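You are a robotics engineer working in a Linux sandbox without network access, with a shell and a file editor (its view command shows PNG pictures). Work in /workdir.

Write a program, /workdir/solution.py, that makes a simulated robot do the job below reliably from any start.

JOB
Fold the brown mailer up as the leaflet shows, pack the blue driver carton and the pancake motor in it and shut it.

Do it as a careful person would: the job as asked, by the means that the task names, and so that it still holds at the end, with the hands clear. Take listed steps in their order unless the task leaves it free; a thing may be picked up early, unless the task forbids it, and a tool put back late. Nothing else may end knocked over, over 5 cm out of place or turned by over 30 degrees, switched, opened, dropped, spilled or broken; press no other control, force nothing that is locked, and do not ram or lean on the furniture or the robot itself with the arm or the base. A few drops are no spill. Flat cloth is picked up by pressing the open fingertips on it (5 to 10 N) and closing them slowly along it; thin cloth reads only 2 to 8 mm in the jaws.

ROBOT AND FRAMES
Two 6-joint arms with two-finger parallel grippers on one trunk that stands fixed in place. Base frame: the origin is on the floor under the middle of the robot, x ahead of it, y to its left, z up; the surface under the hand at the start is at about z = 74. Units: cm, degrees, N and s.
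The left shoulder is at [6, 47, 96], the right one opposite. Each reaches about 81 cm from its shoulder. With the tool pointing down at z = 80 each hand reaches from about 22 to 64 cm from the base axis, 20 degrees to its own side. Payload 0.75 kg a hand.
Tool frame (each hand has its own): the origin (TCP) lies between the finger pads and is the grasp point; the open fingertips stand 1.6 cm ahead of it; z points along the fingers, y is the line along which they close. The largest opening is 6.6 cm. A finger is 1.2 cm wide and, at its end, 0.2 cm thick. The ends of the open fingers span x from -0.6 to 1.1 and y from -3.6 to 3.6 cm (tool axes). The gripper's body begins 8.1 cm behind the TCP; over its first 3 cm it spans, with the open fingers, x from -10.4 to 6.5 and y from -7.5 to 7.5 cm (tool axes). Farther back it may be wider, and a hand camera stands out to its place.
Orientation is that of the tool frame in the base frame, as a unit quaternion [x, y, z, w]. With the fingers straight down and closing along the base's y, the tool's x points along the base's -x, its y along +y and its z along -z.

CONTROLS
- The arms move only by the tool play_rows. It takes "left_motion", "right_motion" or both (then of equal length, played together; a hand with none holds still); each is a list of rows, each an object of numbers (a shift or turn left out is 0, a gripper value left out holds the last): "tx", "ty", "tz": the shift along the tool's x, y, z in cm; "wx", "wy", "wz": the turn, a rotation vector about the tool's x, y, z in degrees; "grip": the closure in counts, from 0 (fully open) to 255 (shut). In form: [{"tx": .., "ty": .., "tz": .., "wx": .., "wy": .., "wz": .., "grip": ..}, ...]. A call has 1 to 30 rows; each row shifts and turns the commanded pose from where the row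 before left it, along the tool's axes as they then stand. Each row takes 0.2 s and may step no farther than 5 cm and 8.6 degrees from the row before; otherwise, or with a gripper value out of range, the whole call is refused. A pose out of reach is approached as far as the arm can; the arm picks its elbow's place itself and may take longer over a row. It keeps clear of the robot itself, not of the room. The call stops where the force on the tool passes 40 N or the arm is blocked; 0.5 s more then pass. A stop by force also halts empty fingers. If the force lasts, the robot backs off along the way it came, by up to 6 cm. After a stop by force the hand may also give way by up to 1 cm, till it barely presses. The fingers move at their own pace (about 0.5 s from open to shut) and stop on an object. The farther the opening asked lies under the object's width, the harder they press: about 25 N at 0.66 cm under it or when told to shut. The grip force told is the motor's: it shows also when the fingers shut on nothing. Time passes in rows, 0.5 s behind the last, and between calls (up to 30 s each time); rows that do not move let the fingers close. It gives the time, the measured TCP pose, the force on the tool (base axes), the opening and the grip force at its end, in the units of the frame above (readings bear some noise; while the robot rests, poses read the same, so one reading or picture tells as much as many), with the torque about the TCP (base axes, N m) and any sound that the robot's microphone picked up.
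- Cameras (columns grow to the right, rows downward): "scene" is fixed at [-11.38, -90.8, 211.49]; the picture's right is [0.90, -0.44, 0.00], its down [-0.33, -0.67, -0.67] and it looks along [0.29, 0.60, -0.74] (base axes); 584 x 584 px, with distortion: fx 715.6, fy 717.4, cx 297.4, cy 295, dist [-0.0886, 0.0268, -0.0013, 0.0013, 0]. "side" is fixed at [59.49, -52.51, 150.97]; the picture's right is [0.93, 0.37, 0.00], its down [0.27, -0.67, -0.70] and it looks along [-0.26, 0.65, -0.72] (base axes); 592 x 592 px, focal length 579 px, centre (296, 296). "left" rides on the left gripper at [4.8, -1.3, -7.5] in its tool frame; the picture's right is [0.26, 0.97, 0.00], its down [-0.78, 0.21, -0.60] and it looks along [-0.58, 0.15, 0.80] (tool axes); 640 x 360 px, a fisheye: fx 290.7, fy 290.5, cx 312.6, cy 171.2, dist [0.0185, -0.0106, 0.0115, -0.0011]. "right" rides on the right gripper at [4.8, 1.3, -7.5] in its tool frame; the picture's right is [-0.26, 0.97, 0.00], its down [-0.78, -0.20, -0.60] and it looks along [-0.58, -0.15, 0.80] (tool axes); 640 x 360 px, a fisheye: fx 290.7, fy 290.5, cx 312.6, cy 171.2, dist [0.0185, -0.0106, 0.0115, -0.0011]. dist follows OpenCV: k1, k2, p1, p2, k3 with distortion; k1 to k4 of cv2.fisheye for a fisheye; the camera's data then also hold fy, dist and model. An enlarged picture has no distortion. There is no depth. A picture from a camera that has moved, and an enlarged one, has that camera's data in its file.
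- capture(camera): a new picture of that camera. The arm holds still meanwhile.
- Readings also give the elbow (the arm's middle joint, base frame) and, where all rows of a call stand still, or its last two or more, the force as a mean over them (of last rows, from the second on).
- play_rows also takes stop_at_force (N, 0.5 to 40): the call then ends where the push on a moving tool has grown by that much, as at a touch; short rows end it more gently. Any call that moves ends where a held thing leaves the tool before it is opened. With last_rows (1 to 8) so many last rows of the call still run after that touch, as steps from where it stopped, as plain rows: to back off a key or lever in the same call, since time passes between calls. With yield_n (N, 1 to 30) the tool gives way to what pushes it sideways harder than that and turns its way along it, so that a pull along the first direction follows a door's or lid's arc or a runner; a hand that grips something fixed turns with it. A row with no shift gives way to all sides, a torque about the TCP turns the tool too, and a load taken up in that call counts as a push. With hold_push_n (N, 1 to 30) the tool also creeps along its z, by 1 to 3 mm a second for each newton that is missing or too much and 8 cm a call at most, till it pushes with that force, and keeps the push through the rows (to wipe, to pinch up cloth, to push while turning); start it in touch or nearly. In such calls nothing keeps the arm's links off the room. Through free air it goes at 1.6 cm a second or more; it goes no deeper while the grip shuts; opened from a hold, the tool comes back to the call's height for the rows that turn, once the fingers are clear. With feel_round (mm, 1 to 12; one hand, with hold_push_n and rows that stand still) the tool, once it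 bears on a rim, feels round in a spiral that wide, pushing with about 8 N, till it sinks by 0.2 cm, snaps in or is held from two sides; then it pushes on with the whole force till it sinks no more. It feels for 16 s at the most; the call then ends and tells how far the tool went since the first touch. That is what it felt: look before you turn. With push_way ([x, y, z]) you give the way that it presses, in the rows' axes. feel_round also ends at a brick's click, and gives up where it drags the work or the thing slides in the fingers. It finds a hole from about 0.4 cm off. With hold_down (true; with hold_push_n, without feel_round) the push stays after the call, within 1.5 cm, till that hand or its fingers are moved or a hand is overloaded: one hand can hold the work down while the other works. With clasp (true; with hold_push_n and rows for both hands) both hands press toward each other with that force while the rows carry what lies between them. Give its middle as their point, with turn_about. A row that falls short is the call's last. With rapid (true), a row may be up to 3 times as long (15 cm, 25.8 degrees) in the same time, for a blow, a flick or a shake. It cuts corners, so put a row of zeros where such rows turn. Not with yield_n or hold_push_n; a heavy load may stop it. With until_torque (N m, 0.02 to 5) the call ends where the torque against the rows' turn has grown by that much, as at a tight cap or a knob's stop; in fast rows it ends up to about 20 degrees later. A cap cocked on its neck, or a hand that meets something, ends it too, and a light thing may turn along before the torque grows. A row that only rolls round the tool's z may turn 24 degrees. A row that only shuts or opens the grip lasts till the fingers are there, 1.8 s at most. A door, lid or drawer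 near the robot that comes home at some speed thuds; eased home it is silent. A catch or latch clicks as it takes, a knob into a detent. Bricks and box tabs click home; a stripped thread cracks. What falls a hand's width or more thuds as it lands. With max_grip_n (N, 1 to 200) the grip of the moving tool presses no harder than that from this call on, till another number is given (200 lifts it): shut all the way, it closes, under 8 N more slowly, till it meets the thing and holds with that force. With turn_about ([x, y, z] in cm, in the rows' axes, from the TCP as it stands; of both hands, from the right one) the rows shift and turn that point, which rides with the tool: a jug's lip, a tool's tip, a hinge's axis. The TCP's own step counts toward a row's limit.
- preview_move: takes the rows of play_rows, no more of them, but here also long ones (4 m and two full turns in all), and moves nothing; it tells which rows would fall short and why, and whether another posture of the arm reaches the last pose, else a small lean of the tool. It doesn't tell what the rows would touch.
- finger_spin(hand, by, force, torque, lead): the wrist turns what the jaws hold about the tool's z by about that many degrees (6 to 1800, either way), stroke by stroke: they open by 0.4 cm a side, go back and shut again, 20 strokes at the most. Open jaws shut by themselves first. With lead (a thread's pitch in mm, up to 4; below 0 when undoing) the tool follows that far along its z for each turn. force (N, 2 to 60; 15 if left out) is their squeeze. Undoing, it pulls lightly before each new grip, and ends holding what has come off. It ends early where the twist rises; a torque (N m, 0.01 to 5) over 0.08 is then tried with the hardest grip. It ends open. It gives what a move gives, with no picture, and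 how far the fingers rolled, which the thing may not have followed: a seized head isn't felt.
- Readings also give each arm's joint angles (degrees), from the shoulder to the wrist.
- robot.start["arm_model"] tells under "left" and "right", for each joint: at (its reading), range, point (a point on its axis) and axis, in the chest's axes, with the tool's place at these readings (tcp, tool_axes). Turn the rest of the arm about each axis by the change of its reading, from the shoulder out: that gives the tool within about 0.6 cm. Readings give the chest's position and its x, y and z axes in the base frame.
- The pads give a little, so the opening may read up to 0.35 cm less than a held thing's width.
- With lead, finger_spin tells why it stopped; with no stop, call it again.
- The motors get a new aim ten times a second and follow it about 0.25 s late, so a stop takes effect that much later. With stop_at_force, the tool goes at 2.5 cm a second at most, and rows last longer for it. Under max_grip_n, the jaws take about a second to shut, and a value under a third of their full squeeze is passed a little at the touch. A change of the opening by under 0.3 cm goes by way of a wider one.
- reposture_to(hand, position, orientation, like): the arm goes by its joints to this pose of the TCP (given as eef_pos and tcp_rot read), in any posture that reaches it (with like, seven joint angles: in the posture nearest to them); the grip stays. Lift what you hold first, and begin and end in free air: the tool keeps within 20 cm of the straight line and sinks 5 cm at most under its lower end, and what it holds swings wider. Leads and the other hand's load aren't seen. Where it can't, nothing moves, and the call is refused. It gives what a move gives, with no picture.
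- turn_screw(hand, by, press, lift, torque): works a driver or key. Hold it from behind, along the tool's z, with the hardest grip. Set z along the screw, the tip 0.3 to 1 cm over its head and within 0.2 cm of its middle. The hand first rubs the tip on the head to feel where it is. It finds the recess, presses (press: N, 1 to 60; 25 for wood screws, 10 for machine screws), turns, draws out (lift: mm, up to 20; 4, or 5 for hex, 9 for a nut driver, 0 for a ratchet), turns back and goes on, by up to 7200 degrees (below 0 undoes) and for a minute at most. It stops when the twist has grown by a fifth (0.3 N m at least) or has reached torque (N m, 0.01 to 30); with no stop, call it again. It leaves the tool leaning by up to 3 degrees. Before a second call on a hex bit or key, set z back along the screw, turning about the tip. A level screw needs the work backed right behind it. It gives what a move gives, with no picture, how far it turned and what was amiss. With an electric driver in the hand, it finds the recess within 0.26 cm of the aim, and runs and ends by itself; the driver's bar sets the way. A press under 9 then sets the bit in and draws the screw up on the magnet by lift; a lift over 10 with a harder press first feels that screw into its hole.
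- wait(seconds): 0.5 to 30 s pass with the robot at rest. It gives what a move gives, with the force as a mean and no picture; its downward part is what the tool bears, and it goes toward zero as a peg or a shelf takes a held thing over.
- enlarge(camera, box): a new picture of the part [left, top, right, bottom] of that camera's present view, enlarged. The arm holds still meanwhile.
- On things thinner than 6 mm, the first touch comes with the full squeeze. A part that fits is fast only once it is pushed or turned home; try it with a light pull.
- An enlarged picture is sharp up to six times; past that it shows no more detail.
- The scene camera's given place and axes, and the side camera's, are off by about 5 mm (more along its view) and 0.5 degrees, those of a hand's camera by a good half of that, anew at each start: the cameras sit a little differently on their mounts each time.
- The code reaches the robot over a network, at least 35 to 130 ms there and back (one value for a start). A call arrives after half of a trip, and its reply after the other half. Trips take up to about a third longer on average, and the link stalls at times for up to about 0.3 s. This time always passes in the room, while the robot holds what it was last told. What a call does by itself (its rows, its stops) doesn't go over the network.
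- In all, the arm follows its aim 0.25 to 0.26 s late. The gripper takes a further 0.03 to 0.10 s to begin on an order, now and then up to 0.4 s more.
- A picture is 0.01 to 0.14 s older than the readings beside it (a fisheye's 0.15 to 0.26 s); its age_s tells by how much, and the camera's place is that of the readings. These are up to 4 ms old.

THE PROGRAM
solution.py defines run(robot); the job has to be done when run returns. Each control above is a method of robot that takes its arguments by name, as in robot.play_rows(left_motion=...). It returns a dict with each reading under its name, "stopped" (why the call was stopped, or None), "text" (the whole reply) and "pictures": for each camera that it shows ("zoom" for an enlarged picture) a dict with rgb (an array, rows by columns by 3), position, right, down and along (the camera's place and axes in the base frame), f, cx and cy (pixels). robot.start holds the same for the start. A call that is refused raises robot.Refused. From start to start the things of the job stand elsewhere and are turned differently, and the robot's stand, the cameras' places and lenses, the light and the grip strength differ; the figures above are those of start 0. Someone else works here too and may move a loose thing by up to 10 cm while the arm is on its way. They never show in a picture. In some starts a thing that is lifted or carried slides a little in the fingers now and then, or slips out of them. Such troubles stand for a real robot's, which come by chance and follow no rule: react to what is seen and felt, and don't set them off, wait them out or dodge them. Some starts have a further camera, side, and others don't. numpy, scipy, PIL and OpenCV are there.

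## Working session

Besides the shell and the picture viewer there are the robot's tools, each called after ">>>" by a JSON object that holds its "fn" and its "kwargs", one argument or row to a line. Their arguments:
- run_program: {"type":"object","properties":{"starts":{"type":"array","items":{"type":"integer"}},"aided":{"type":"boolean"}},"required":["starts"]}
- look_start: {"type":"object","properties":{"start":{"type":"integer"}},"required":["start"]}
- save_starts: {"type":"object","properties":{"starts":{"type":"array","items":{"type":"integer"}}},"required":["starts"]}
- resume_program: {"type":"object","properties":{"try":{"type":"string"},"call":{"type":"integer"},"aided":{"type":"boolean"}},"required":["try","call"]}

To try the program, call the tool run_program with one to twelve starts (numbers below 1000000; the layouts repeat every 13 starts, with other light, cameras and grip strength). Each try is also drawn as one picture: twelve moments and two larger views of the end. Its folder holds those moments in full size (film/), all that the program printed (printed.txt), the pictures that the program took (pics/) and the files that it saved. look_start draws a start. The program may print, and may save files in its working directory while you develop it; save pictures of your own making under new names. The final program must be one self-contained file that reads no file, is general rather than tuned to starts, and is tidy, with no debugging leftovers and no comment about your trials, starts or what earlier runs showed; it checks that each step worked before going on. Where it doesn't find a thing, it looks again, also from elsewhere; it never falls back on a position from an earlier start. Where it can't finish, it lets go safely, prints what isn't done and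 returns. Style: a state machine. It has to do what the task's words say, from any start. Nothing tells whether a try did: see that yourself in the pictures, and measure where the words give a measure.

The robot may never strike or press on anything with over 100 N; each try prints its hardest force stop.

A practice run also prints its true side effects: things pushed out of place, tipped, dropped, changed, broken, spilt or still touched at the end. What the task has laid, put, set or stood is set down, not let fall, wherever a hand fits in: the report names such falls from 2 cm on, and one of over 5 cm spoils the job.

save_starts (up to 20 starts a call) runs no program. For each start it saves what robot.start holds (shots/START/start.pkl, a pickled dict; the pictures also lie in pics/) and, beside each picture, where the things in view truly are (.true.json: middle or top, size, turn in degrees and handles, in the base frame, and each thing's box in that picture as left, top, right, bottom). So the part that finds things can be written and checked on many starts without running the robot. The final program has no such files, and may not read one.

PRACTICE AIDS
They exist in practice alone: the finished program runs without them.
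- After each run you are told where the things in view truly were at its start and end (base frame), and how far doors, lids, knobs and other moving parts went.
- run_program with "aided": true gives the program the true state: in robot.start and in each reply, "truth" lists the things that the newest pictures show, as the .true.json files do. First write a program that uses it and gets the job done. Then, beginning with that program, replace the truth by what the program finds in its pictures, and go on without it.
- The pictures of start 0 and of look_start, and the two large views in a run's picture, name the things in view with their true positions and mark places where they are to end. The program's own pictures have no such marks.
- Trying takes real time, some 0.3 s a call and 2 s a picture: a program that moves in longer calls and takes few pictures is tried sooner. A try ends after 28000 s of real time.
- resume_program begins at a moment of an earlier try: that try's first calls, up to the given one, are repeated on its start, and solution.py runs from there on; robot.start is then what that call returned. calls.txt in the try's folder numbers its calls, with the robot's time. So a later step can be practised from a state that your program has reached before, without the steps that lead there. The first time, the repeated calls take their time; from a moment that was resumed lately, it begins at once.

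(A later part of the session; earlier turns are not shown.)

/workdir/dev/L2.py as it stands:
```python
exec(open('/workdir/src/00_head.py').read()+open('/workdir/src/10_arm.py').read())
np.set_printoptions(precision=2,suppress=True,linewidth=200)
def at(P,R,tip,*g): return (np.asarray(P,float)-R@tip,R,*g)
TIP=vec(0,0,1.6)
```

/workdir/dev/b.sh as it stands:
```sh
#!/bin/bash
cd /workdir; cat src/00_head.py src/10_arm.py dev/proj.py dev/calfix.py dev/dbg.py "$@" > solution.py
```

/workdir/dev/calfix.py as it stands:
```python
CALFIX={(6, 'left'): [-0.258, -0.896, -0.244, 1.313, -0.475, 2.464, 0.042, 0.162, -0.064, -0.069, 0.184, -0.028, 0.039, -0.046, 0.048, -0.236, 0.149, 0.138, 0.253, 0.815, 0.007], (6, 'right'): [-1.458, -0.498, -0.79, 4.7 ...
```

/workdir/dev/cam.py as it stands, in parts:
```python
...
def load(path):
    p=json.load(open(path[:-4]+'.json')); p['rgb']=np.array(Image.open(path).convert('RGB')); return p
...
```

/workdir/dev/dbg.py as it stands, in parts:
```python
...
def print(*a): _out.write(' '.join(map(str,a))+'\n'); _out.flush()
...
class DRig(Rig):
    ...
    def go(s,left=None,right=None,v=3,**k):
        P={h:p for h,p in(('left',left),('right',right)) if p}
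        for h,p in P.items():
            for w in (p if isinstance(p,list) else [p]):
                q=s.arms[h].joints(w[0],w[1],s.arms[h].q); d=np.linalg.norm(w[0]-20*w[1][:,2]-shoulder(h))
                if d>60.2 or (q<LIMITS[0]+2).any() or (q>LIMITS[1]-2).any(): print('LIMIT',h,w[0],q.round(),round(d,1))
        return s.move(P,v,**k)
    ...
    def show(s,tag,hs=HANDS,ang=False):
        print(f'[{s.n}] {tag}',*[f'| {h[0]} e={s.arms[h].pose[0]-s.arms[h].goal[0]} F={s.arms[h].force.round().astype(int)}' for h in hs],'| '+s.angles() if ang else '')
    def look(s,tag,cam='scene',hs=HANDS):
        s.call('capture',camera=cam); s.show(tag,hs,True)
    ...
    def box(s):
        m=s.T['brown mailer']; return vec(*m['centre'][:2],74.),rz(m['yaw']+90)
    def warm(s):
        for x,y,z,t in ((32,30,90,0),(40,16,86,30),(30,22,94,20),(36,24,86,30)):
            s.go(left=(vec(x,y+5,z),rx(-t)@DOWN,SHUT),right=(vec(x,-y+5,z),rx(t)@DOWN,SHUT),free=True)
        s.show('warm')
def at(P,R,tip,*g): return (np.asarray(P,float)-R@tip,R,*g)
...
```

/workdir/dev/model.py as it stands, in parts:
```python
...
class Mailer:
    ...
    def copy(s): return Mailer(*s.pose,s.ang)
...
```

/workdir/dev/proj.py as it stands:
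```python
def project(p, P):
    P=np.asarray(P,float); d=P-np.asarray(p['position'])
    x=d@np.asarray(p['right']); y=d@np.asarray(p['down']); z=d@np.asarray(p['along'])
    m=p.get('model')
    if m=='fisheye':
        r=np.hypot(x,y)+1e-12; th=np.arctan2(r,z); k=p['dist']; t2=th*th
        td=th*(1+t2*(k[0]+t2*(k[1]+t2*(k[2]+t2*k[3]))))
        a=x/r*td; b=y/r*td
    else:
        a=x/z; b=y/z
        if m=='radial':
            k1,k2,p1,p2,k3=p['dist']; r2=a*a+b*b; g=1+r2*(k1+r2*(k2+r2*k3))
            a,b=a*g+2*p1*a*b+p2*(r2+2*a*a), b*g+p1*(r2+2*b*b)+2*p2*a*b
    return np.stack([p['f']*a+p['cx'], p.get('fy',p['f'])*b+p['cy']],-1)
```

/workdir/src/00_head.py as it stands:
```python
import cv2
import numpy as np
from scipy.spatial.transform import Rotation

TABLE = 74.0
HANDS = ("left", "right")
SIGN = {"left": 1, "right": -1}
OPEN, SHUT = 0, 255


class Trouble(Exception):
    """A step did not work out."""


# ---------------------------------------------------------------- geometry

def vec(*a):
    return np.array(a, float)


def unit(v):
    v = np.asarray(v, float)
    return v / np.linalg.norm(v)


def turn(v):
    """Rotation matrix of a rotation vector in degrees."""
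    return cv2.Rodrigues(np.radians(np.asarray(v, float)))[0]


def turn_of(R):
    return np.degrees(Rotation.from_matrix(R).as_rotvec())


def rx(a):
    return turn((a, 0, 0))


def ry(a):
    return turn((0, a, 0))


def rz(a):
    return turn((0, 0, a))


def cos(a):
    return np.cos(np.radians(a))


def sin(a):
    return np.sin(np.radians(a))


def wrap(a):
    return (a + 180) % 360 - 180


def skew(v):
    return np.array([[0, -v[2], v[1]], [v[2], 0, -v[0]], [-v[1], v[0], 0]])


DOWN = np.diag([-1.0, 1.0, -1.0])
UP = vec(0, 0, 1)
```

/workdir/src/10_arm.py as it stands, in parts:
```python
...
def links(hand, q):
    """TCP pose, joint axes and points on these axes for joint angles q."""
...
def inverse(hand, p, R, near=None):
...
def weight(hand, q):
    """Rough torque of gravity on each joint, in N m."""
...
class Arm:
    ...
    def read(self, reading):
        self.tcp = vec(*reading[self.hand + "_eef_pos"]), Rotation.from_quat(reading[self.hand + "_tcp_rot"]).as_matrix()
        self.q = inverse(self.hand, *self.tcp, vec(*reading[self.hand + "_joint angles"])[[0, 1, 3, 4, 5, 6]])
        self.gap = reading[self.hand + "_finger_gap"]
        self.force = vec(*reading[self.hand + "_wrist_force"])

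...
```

View /workdir/pics/leaf.png

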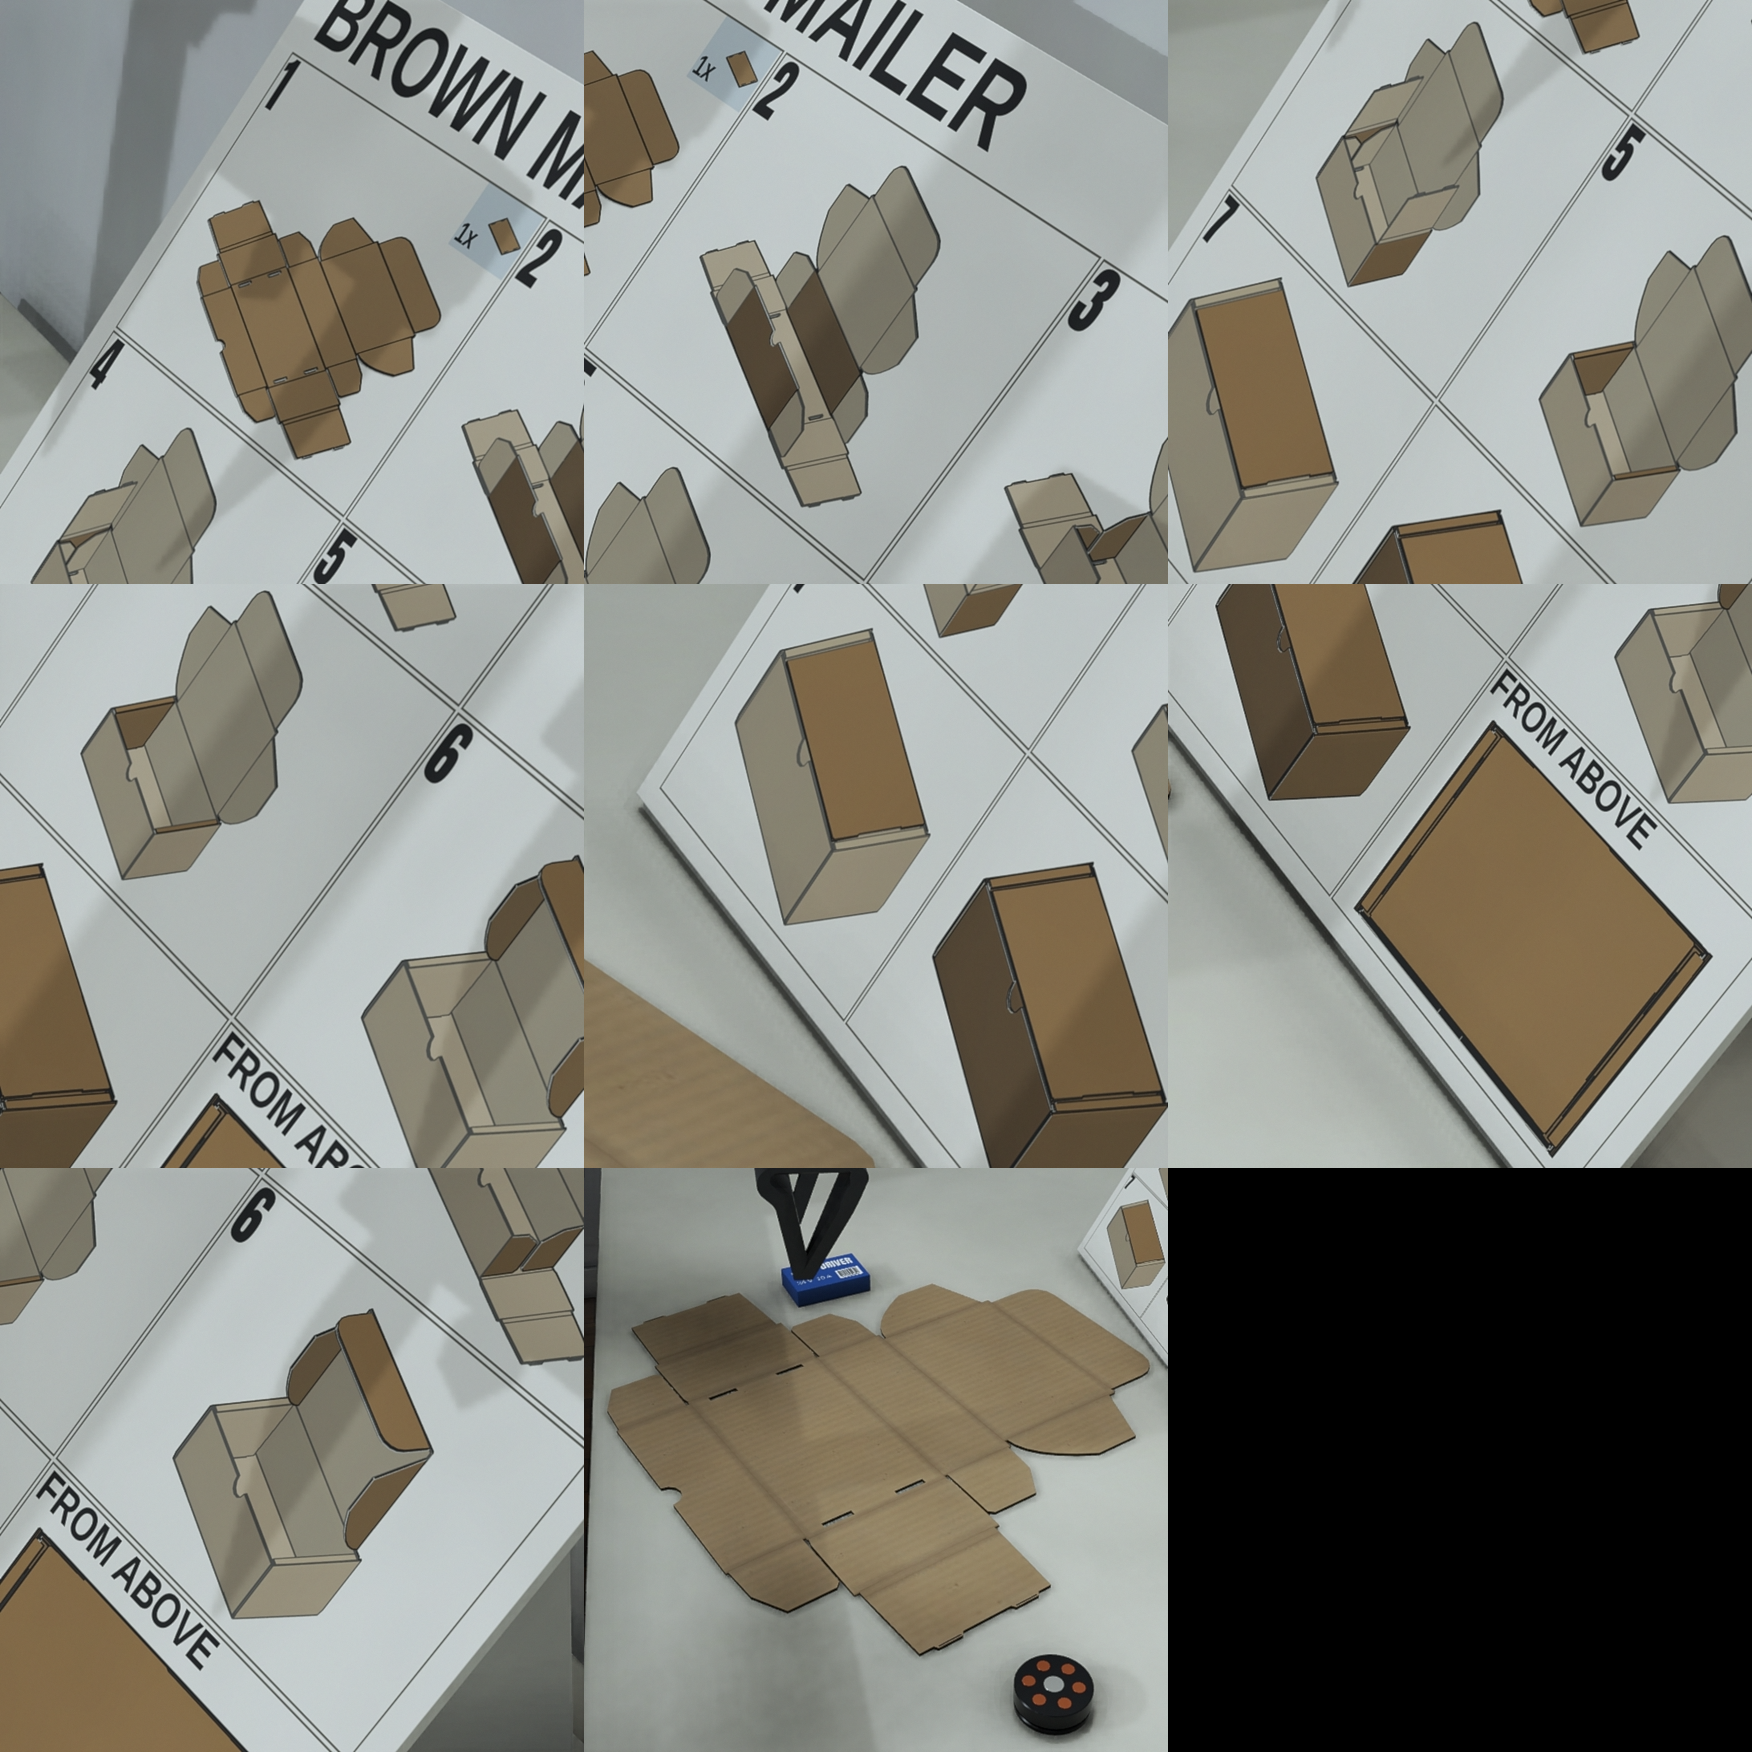

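```bash
cd /workdir; cat > dev/e10.py <<'E'
def run(robot):
    g=DRig(robot,7); c,B=g.box(); W=lambda *p: c+B@vec(*p); D=[]
    call0=g.call
    def call(name,**k):
        r=call0(name,**k)
        if name=='play_rows':
            for h,a in g.arms.items(): D.append((h,a.q.copy(),inverse(h,*a.command,a.q),a.force.copy(),vec(*r[h+'_torque']),g.n))
        return r
    g.call=call
    g.warm()
    T=vec(.4,0,1.6)
    for lean,pitch,v in ((0,0,13),(25,0,13),(10,25,13)):
        R={h:B@rx(-SIGN[h]*lean)@ry(-pitch)@DOWN for h in HANDS}
        P=lambda z,du=0,dv=0:{h:at(W(du,SIGN[h]*(v+dv),z),R[h],T) for h in HANDS}
        g.go(**P(3),free=True); g.go(**P(.8),free=True)
        for z in (-.1,-.5):
            g.go(**P(z),v=.4,rest=2); g.show(f'{lean} {pitch} z{z}')
        for dv in (.5,-.5): g.go(**P(-.5,0,dv),v=.4,rest=2); g.show(f'dv {dv}')
        g.go(**P(3),free=True); g.look('up'); c,B=g.box()
    R={h:rx(-SIGN[h]*10)@DOWN for h in HANDS}
    P=lambda c,yaw,z:{h:at(c+rz(yaw)@vec(0,SIGN[h]*13,z),rz(yaw)@R[h],T) for h in HANDS}
    yaw=g.T['brown mailer']['yaw']+90
    g.go(**P(c,yaw,.8),free=True); g.go(**P(c,yaw,-.1),v=.4); g.look('down')
    g.go(**P(vec(33,6,74),-10,-.1),v=.6,rest=2); g.look('dragged')
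    g.go(**P(vec(33,6,74),-10,3),free=True); g.look('up')
    pickle.dump(D,open('k.pkl','wb'))
E
dev/b.sh dev/e10.py
```

```text
(no output)
```

>>> {"fn": "run_program", "kwargs": {
  "starts": [7],
  "aided": true
}}

```text
start 7: the program ran to its end; ended at 48 s after 35 calls; force stops 2, the hardest at 48 N; side effects: none; picture: runs/017_start7/film.png
truly, at the start (base frame, cm): brown mailer middle [30.1, 9.2, 74.1], turned -80.0 degrees; blue driver carton middle [46.9, 43.0, 74.9], turned -20.0 degrees; brown mailer inside top [30.5, 9.3, 74.3], turned -80.0 degrees; pancake motor middle [35.3, -25.2, 74.9], turned -84.0 degrees; brown mailer left lid wing middle [45.8, 23.3, 74.1], turned to 0.0 degrees (shut 90.0, open 0.0); brown mailer right outer wall middle [32.4, -3.6, 74.1], turned to -0.0 degrees (shut 90.0, open 0.0); brown mailer right front ear middle [23.5, -4.3, 74.1], turned to -0.0 degrees (shut 90.0, open 0.0); brown mailer right wall top middle [33.0, -7.0, 74.1], turned to 0.0 degrees (shut 90.0, open 0.0); brown mailer left back ear middle [36.7, 22.7, 74.1], turned to 0.0 degrees (shut 90.0, open 0.0); brown mailer right inner wall middle [33.7, -10.4, 74.1], turned to 0.0 degrees (shut 90.0, open 0.0); brown mailer front wall middle [21.2, 7.6, 74.1], turned to 0.0 degrees (shut 90.0, open 0.0); brown mailer right back ear middle [41.0, -1.1, 74.1], turned to 0.0 degrees (shut 90.0, open 0.0); brown mailer left inner wall middle [26.5, 28.8, 74.1], turned to 0.0 degrees (shut 90.0, open 0.0); brown mailer left wall top middle [27.2, 25.4, 74.1], turned to 0.0 degrees (shut 90.0, open 0.0); brown mailer back wall middle [39.0, 10.8, 74.1], turned to -0.0 degrees (shut 90.0, open 0.0); brown mailer left outer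 wall middle [27.8, 22.0, 74.1], turned to -0.0 degrees (shut 90.0, open 0.0)
truly, at the end (base frame, cm): brown mailer middle [33.0, 6.0, 74.2], turned -95.0 degrees; blue driver carton middle [46.9, 43.0, 74.9], turned -20.0 degrees; brown mailer inside top [33.4, 6.0, 74.3], turned -95.0 degrees; pancake motor middle [35.3, -25.2, 74.9], turned -84.0 degrees; brown mailer left outer wall middle [34.1, 18.9, 74.2], turned to 0.0 degrees (shut 90.0, open 0.0); brown mailer right outer wall middle [31.8, -7.0, 74.2], turned to -0.0 degrees (shut 90.0, open 0.0); brown mailer left wall top middle [34.5, 22.4, 74.2], turned to 0.6 degrees (shut 90.0, open 0.0); brown mailer right wall top middle [31.4, -10.4, 74.2], turned to 0.4 degrees (shut 90.0, open 0.0); brown mailer left inner wall middle [34.8, 25.8, 74.2], turned to 0.2 degrees (shut 90.0, open 0.0); brown mailer right inner wall middle [31.1, -13.8, 74.2], turned to -0.0 degrees (shut 90.0, open 0.0); brown mailer left back ear middle [42.9, 17.2, 74.2], turned to 0.1 degrees (shut 90.0, open 0.0); brown mailer right front ear middle [23.0, -5.3, 74.2], turned to 0.0 degrees (shut 90.0, open 0.0); brown mailer right back ear middle [40.7, -6.9, 74.2], turned to 0.0 degrees (shut 90.0, open 0.0); brown mailer left front ear middle [25.2, 18.9, 74.2], turned to 0.0 degrees (shut 90.0, open 0.0); brown mailer back wall middle [42.0, 5.2, 74.2], turned to -0.0 degrees (shut 90.0, open 0.0); brown mailer front wall middle [24.0, 6.8, 74.2], turned to 0.1 degrees (shut 90.0, open 0.0)
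truly, parts that move: brown mailer left lid wing turns from 90 (shut) to 0 (open) degrees: 0 at the start, 0 to 0 on the way, 0 at the end; brown mailer right outer wall turns from 90 (shut) to 0 (open) degrees: -0 at the start, -0 to -0 on the way, -0 at the end; brown mailer right front ear turns from 90 (shut) to 0 (open) degrees: -0 at the start, -0 to -0 on the way, 0 at the end; brown mailer right wall top turns from 90 (shut) to 0 (open) degrees: 0 at the start, 0 to 0.4 on the way, 0.4 at the end; brown mailer left back ear turns from 90 (shut) to 0 (open) degrees: 0 at the start, 0 to 0.1 on the way, 0.1 at the end; brown mailer right inner wall turns from 90 (shut) to 0 (open) degrees: 0 at the start, 0 to 0 on the way, -0 at the end; brown mailer front wall turns from 90 (shut) to 0 (open) degrees: 0 at the start, 0 to 0.1 on the way, 0.1 at the end; brown mailer right back ear turns from 90 (shut) to 0 (open) degrees: 0 at the start, 0 to 0 on the way, 0 at the end
```

```bash
cd /workdir; cat runs/017*/out.txt; cat > /tmp/a.py <<'E'
exec(open('/workdir/dev/L2.py').read())
import pickle
D=pickle.load(open('/workdir/runs/017_start7/k.pkl','rb'))
for h in HANDS:
    E=[d for d in D if d[0]==h and d[5]>3]
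    tau=[];dq=[];G=[]
    for _,q,qc,F,T,n in E:
        p,R,ax,pt=links(h,q); tau.append(np.cross(ax,p-pt)@F/100+ax@T); dq.append(q-qc); G.append(weight(h,q))
    tau,dq,G=map(np.array,(tau,dq,G))
    for j in range(6):
        A=np.c_[tau[:,j],G[:,j],np.ones(len(tau))]; x=np.linalg.lstsq(A,dq[:,j],rcond=None)[0]
        print(h,j,x.round(3),'res',(dq[:,j]-A@x).std().round(3),'tau range',tau[:,j].min().round(2),tau[:,j].max().round(2))
E
python3 /tmp/a.py
```

```text
[4] warm | l e=[ 0.02 -0.1   0.04] F=[-6  2  1] | r e=[-0.09  0.03  0.04] F=[-2 -1  3] 
[7] 0 0 z-0.1 | l e=[ 0.1  -0.03  0.43] F=[-1  4 19] | r e=[-0.03 -0.14  0.37] F=[-4 -9 12] 
[8] 0 0 z-0.5 | l e=[ 0.11 -0.02  0.81] F=[-7  8 31] | r e=[-0.01 -0.13  0.74] F=[ -9 -16  19] 
[9] dv 0.5 | l e=[ 0.19 -0.5   0.85] F=[ 1 -3 10] | r e=[-0.07  0.38  0.79] F=[3 7 2] 
STOP 10 stopped in row 5 (left hand): the force on the tool passed its limit at 40 N (the readings are from after the 
[10] dv -0.5 | l e=[0. 0. 0.] F=[-3  1  6] | r e=[0. 0. 0.] F=[3 4 3] 
[12] up | l e=[ 0.08 -0.09  0.34] F=[ 5 -5 -6] | r e=[0.21 0.33 1.1 ] F=[ 6 10 -4] | box [30.2, 9.3, 74.2] 11.0 t0 Lt=1
[15] 25 0 z-0.1 | l e=[ 0.31 -0.17  0.51] F=[-10  10  22] | r e=[0.41 0.14 0.43] F=[-4 -6  8] 
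[16] 25 0 z-0.5 | l e=[ 0.42 -0.26  0.87] F=[-16  16  33] | r e=[0.56 0.14 0.78] F=[ -5 -10  14] 
[17] dv 0.5 | l e=[ 0.47 -0.71  0.9 ] F=[ 1 -2  7] | r e=[0.34 0.48 0.84] F=[ 4  6 -1] 
STOP 18 stopped in row 4 (left hand): the force on the tool passed its limit at 48 N (the readings are from after the 
[18] dv -0.5 | l e=[0. 0. 0.] F=[-1  2  5] | r e=[0. 0. 0.] F=[6 6 2] 
[20] up | l e=[ 0.13 -0.1   0.24] F=[ 5 -3 -6] | r e=[0.06 0.11 0.67] F=[ 5  7 -6] | box [30.6, 8.9, 74.2] 11.0 t0 Lt=1
   NOTE 21 left hand out of reach, approached as far as the arm can: row 3 (row 3: the arm can't take that pose from this posture; short by 0.8 cm and 4.0 degrees)
   NOTE 22 left hand out of reach, approached as far as the arm can: row 1 (row 1: the arm can't take that pose from this posture; short by 1.8 cm and 8.0 degrees)
[23] 10 25 z-0.1 | l e=[0.23 0.27 2.57] F=[-2  2  2] | r e=[0.74 1.2  2.29] F=[-3 -6  4] 
[24] 10 25 z-0.5 | l e=[0.17 0.3  2.59] F=[-2  4  4] | r e=[0.73 1.25 2.25] F=[-4 -7  3] 
[25] dv 0.5 | l e=[0.24 0.11 2.51] F=[ 3 -4 -6] | r e=[0.61 1.14 1.87] F=[ 4  9 -6] 
   NOTE 26 left hand out of reach, approached as far as the arm can: row 2 (row 2: the arm can't take that pose from this posture; short by 0.3 cm and 1.0 degrees)
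[26] dv -0.5 | l e=[0.3  0.77 2.65] F=[0 1 4] | r e=[0.8  0.59 2.15] F=[-4 -7  3] 
   NOTE 27 left hand out of reach, approached as far as the arm can: row 1 (row 1: the arm can't take that pose from this posture; short by 1.7 cm and 0.0 degrees)
[28] up | l e=[ 0.77  0.79 -0.91] F=[ 3 -6 -5] | r e=[0.81 0.71 0.2 ] F=[ 4  8 -7] | box [30.6, 8.9, 74.2] 11.0 t0 Lt=1
[31] down | l e=[ 0.99 -1.28  0.49] F=[-1  2  6] | r e=[0.8  1.09 0.7 ] F=[0 0 3] | box [30.8, 8.7, 74.1] 11.0 t0 Lt=1
[33] dragged | l e=[-0.6  -1.24  0.39] F=[-8  6 13] | r e=[0.9  0.84 0.41] F=[ 7  6 -4] | box [33.0, 5.9, 74.1] -5.0 t0 Lt=1
[35] up | l e=[-0.27 -0.43 -0.52] F=[ 2 -1 -6] | r e=[ 0.23  0.39 -0.01] F=[ 4  3 -6] | box [33.0, 6.0, 74.2] -5.0 t0 Lt=1
left 0 [-2.93  0.   -4.51] res 5.994 tau range -0.76 0.81
left 1 [  0.06   2.84 -18.19] res 3.011 tau range -7.88 2.14
left 2 [-0.04 -0.97  3.04] res 1.564 tau range -2.36 5.14
left 3 [   1.88 -253.49  -26.12] res 31.562 tau range -0.54 0.24
left 4 [ 1.59 37.84  3.95] res 8.19 tau range -1.57 2.44
left 5 [62.16  0.   10.26] res 31.779 tau range -0.08 0.1
right 0 [ 0.27  0.   -0.98] res 1.277 tau range -1.49 0.78
right 1 [ 0.23  0.5  -4.51] res 1.23 tau range -6.06 1.98
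right 2 [ 0.09  0.32 -1.26] res 0.67 tau range -3.3 2.78
right 3 [ 2.78 43.04  8.31] res 6.515 tau range -0.21 0.38
right 4 [ 0.05 -8.87  0.55] res 0.651 tau range -2.64 3.7
right 5 [-57.64   0.    -5.77] res 7.254 tau range -0.08 0.13
```

```bash
cd /workdir; cat > /tmp/a.py <<'E'
exec(open('/workdir/dev/L2.py').read())
import pickle
D=pickle.load(open('/workdir/runs/017_start7/k.pkl','rb'))
for h in HANDS:
    E=[d for d in D if d[0]==h and 3<d[5]<10 or d[0]==h and 13<d[5]<18]
    for _,q,qc,F,T,n in E:
        p,R,ax,pt=links(h,q); tau=np.cross(ax,p-pt)@F/100+ax@T
        print(h[0],n,q.round(),'tau',tau,'dq',q-qc,'g',weight(h,q)[1:3])
E
python3 /tmp/a.py; grep -n -A12 "stopped in" runs/017_start7/printed.txt | head
```

```text
l 4 [ 14.   7. 129.  45.  43. -18.] tau [ 0.44  0.23  2.12 -0.47  0.97 -0.02] dq [ 0.38  0.07  0.46 -0.66  0.13  0.76] g [5.45 3.08]
l 5 [ 48.  18. 126.   1.  35.  58.] tau [-0.03  0.28  1.91  0.07  0.88  0.07] dq [-0.25  0.06  0.77  0.2  -0.47 -0.54] g [6.22 2.55]
l 6 [ 48.  22. 126.   1.  31.  58.] tau [-0.02 -1.21 -0.85 -0.06 -0.   -0.05] dq [-0.18  0.09 -0.25  0.17  0.16 -0.31] g [6.42 2.33]
l 7 [ 48.  23. 126.   1.  30.  58.] tau [-0.63 -5.23 -0.87 -0.24  1.14 -0.06] dq [-0.21 -0.62 -0.21  0.22  0.85 -0.42] g [6.46 2.27]
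l 8 [ 48.  23. 126.   1.  30.  58.] tau [ 0.04 -7.88  0.2  -0.02  2.44 -0.08] dq [-0.25 -1.28 -0.12  0.23  1.51 -0.58] g [6.46 2.27]
l 9 [ 48.  22. 126.   1.  29.  58.] tau [ 0.49 -3.35 -2.36  0.16 -0.24 -0.03] dq [ 0.51  0.25 -0.52  0.03  0.94  0.42] g [6.41 2.26]
l 14 [ 38.  18. 142.  90.  14. -37.] tau [ 0.08 -0.25  1.43 -0.22  0.25 -0.07] dq [ 0.   -0.14  0.25 -1.26  0.17  1.44] g [5.39 1.7 ]
l 15 [ 38.  20. 142.  98.  15. -46.] tau [ 0.18 -4.07  3.15 -0.42  0.73 -0.07] dq [-0.11 -0.83  0.47  0.34  0.15 -0.45] g [5.48 1.63]
l 16 [ 37.  20. 142. 100.  15. -48.] tau [ 0.2  -5.8   5.14 -0.54  1.15  0.05] dq [-0.3  -1.51  0.54 -0.39  0.22  0.35] g [5.49 1.62]
l 17 [ 37.  20. 142. 101.  15. -49.] tau [ 0.21 -2.71 -2.1   0.17  0.57 -0.04] dq [ 0.31  0.01 -0.67 -0.42  0.19  0.93] g [5.48 1.61]
r 4 [ 30.  14. 119.  46.  40.  -3.] tau [ 0.35 -0.75  0.15 -0.01  0.6  -0.05] dq [ 0.21  0.11  0.43 -0.18  0.12 -0.01] g [6.5  3.35]
r 5 [58. 43. 77.  3. 60. 48.] tau [0.22 0.36 2.44 0.12 1.6  0.02] dq [-0.16  0.29  0.92  0.22 -0.25 -0.21] g [9.79 3.71]
r 6 [58. 45. 77.  3. 57. 47.] tau [-0.75 -0.66 -0.1  -0.12  0.3   0.08] dq [-0.15  0.38  0.16  0.14  0.03 -0.25] g [9.87 3.6 ]
r 7 [58. 46. 77.  3. 57. 47.] tau [-0.37 -3.72  0.86 -0.06  2.14 -0.  ] dq [-0.16 -0.17  0.28  0.04  0.56 -0.22] g [9.88 3.58]
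r 8 [58. 46. 77.  3. 57. 47.] tau [-0.26 -6.06  1.88 -0.05  3.7  -0.01] dq [-0.19 -0.47  0.13  0.05  1.27 -0.25] g [9.89 3.58]
r 9 [58. 46. 78.  3. 56. 47.] tau [ 0.75 -2.06 -2.83  0.26 -1.15 -0.05] dq [ 0.44  1.83 -0.79 -0.03  1.25  0.18] g [9.87 3.58]
r 14 [50. 39. 96. 39. 34. 10.] tau [ 0.78 -0.79  1.44 -0.18  1.26 -0.08] dq [ 0.06 -0.09  0.51 -0.03  0.08 -0.03] g [9.02 3.27]
r 15 [49. 40. 95. 40. 34.  9.] tau [ 0.31 -2.21  1.01 -0.13  1.35 -0.07] dq [-0.24 -0.12  0.11 -0.29  0.48  0.01] g [9.11 3.26]
r 16 [49. 40. 95. 40. 34.  8.] tau [-0.3  -4.56  0.85 -0.2   1.72 -0.08] dq [-0.44 -0.52  0.1  -0.26  0.73 -0.09] g [9.12 3.26]
r 17 [49. 40. 96. 41. 33.  7.] tau [ 0.02 -0.85 -2.55  0.31 -1.05 -0.08] dq [ 0.16  1.06 -0.48  0.26 -0.06 -0.22] g [9.06 3.24]
```

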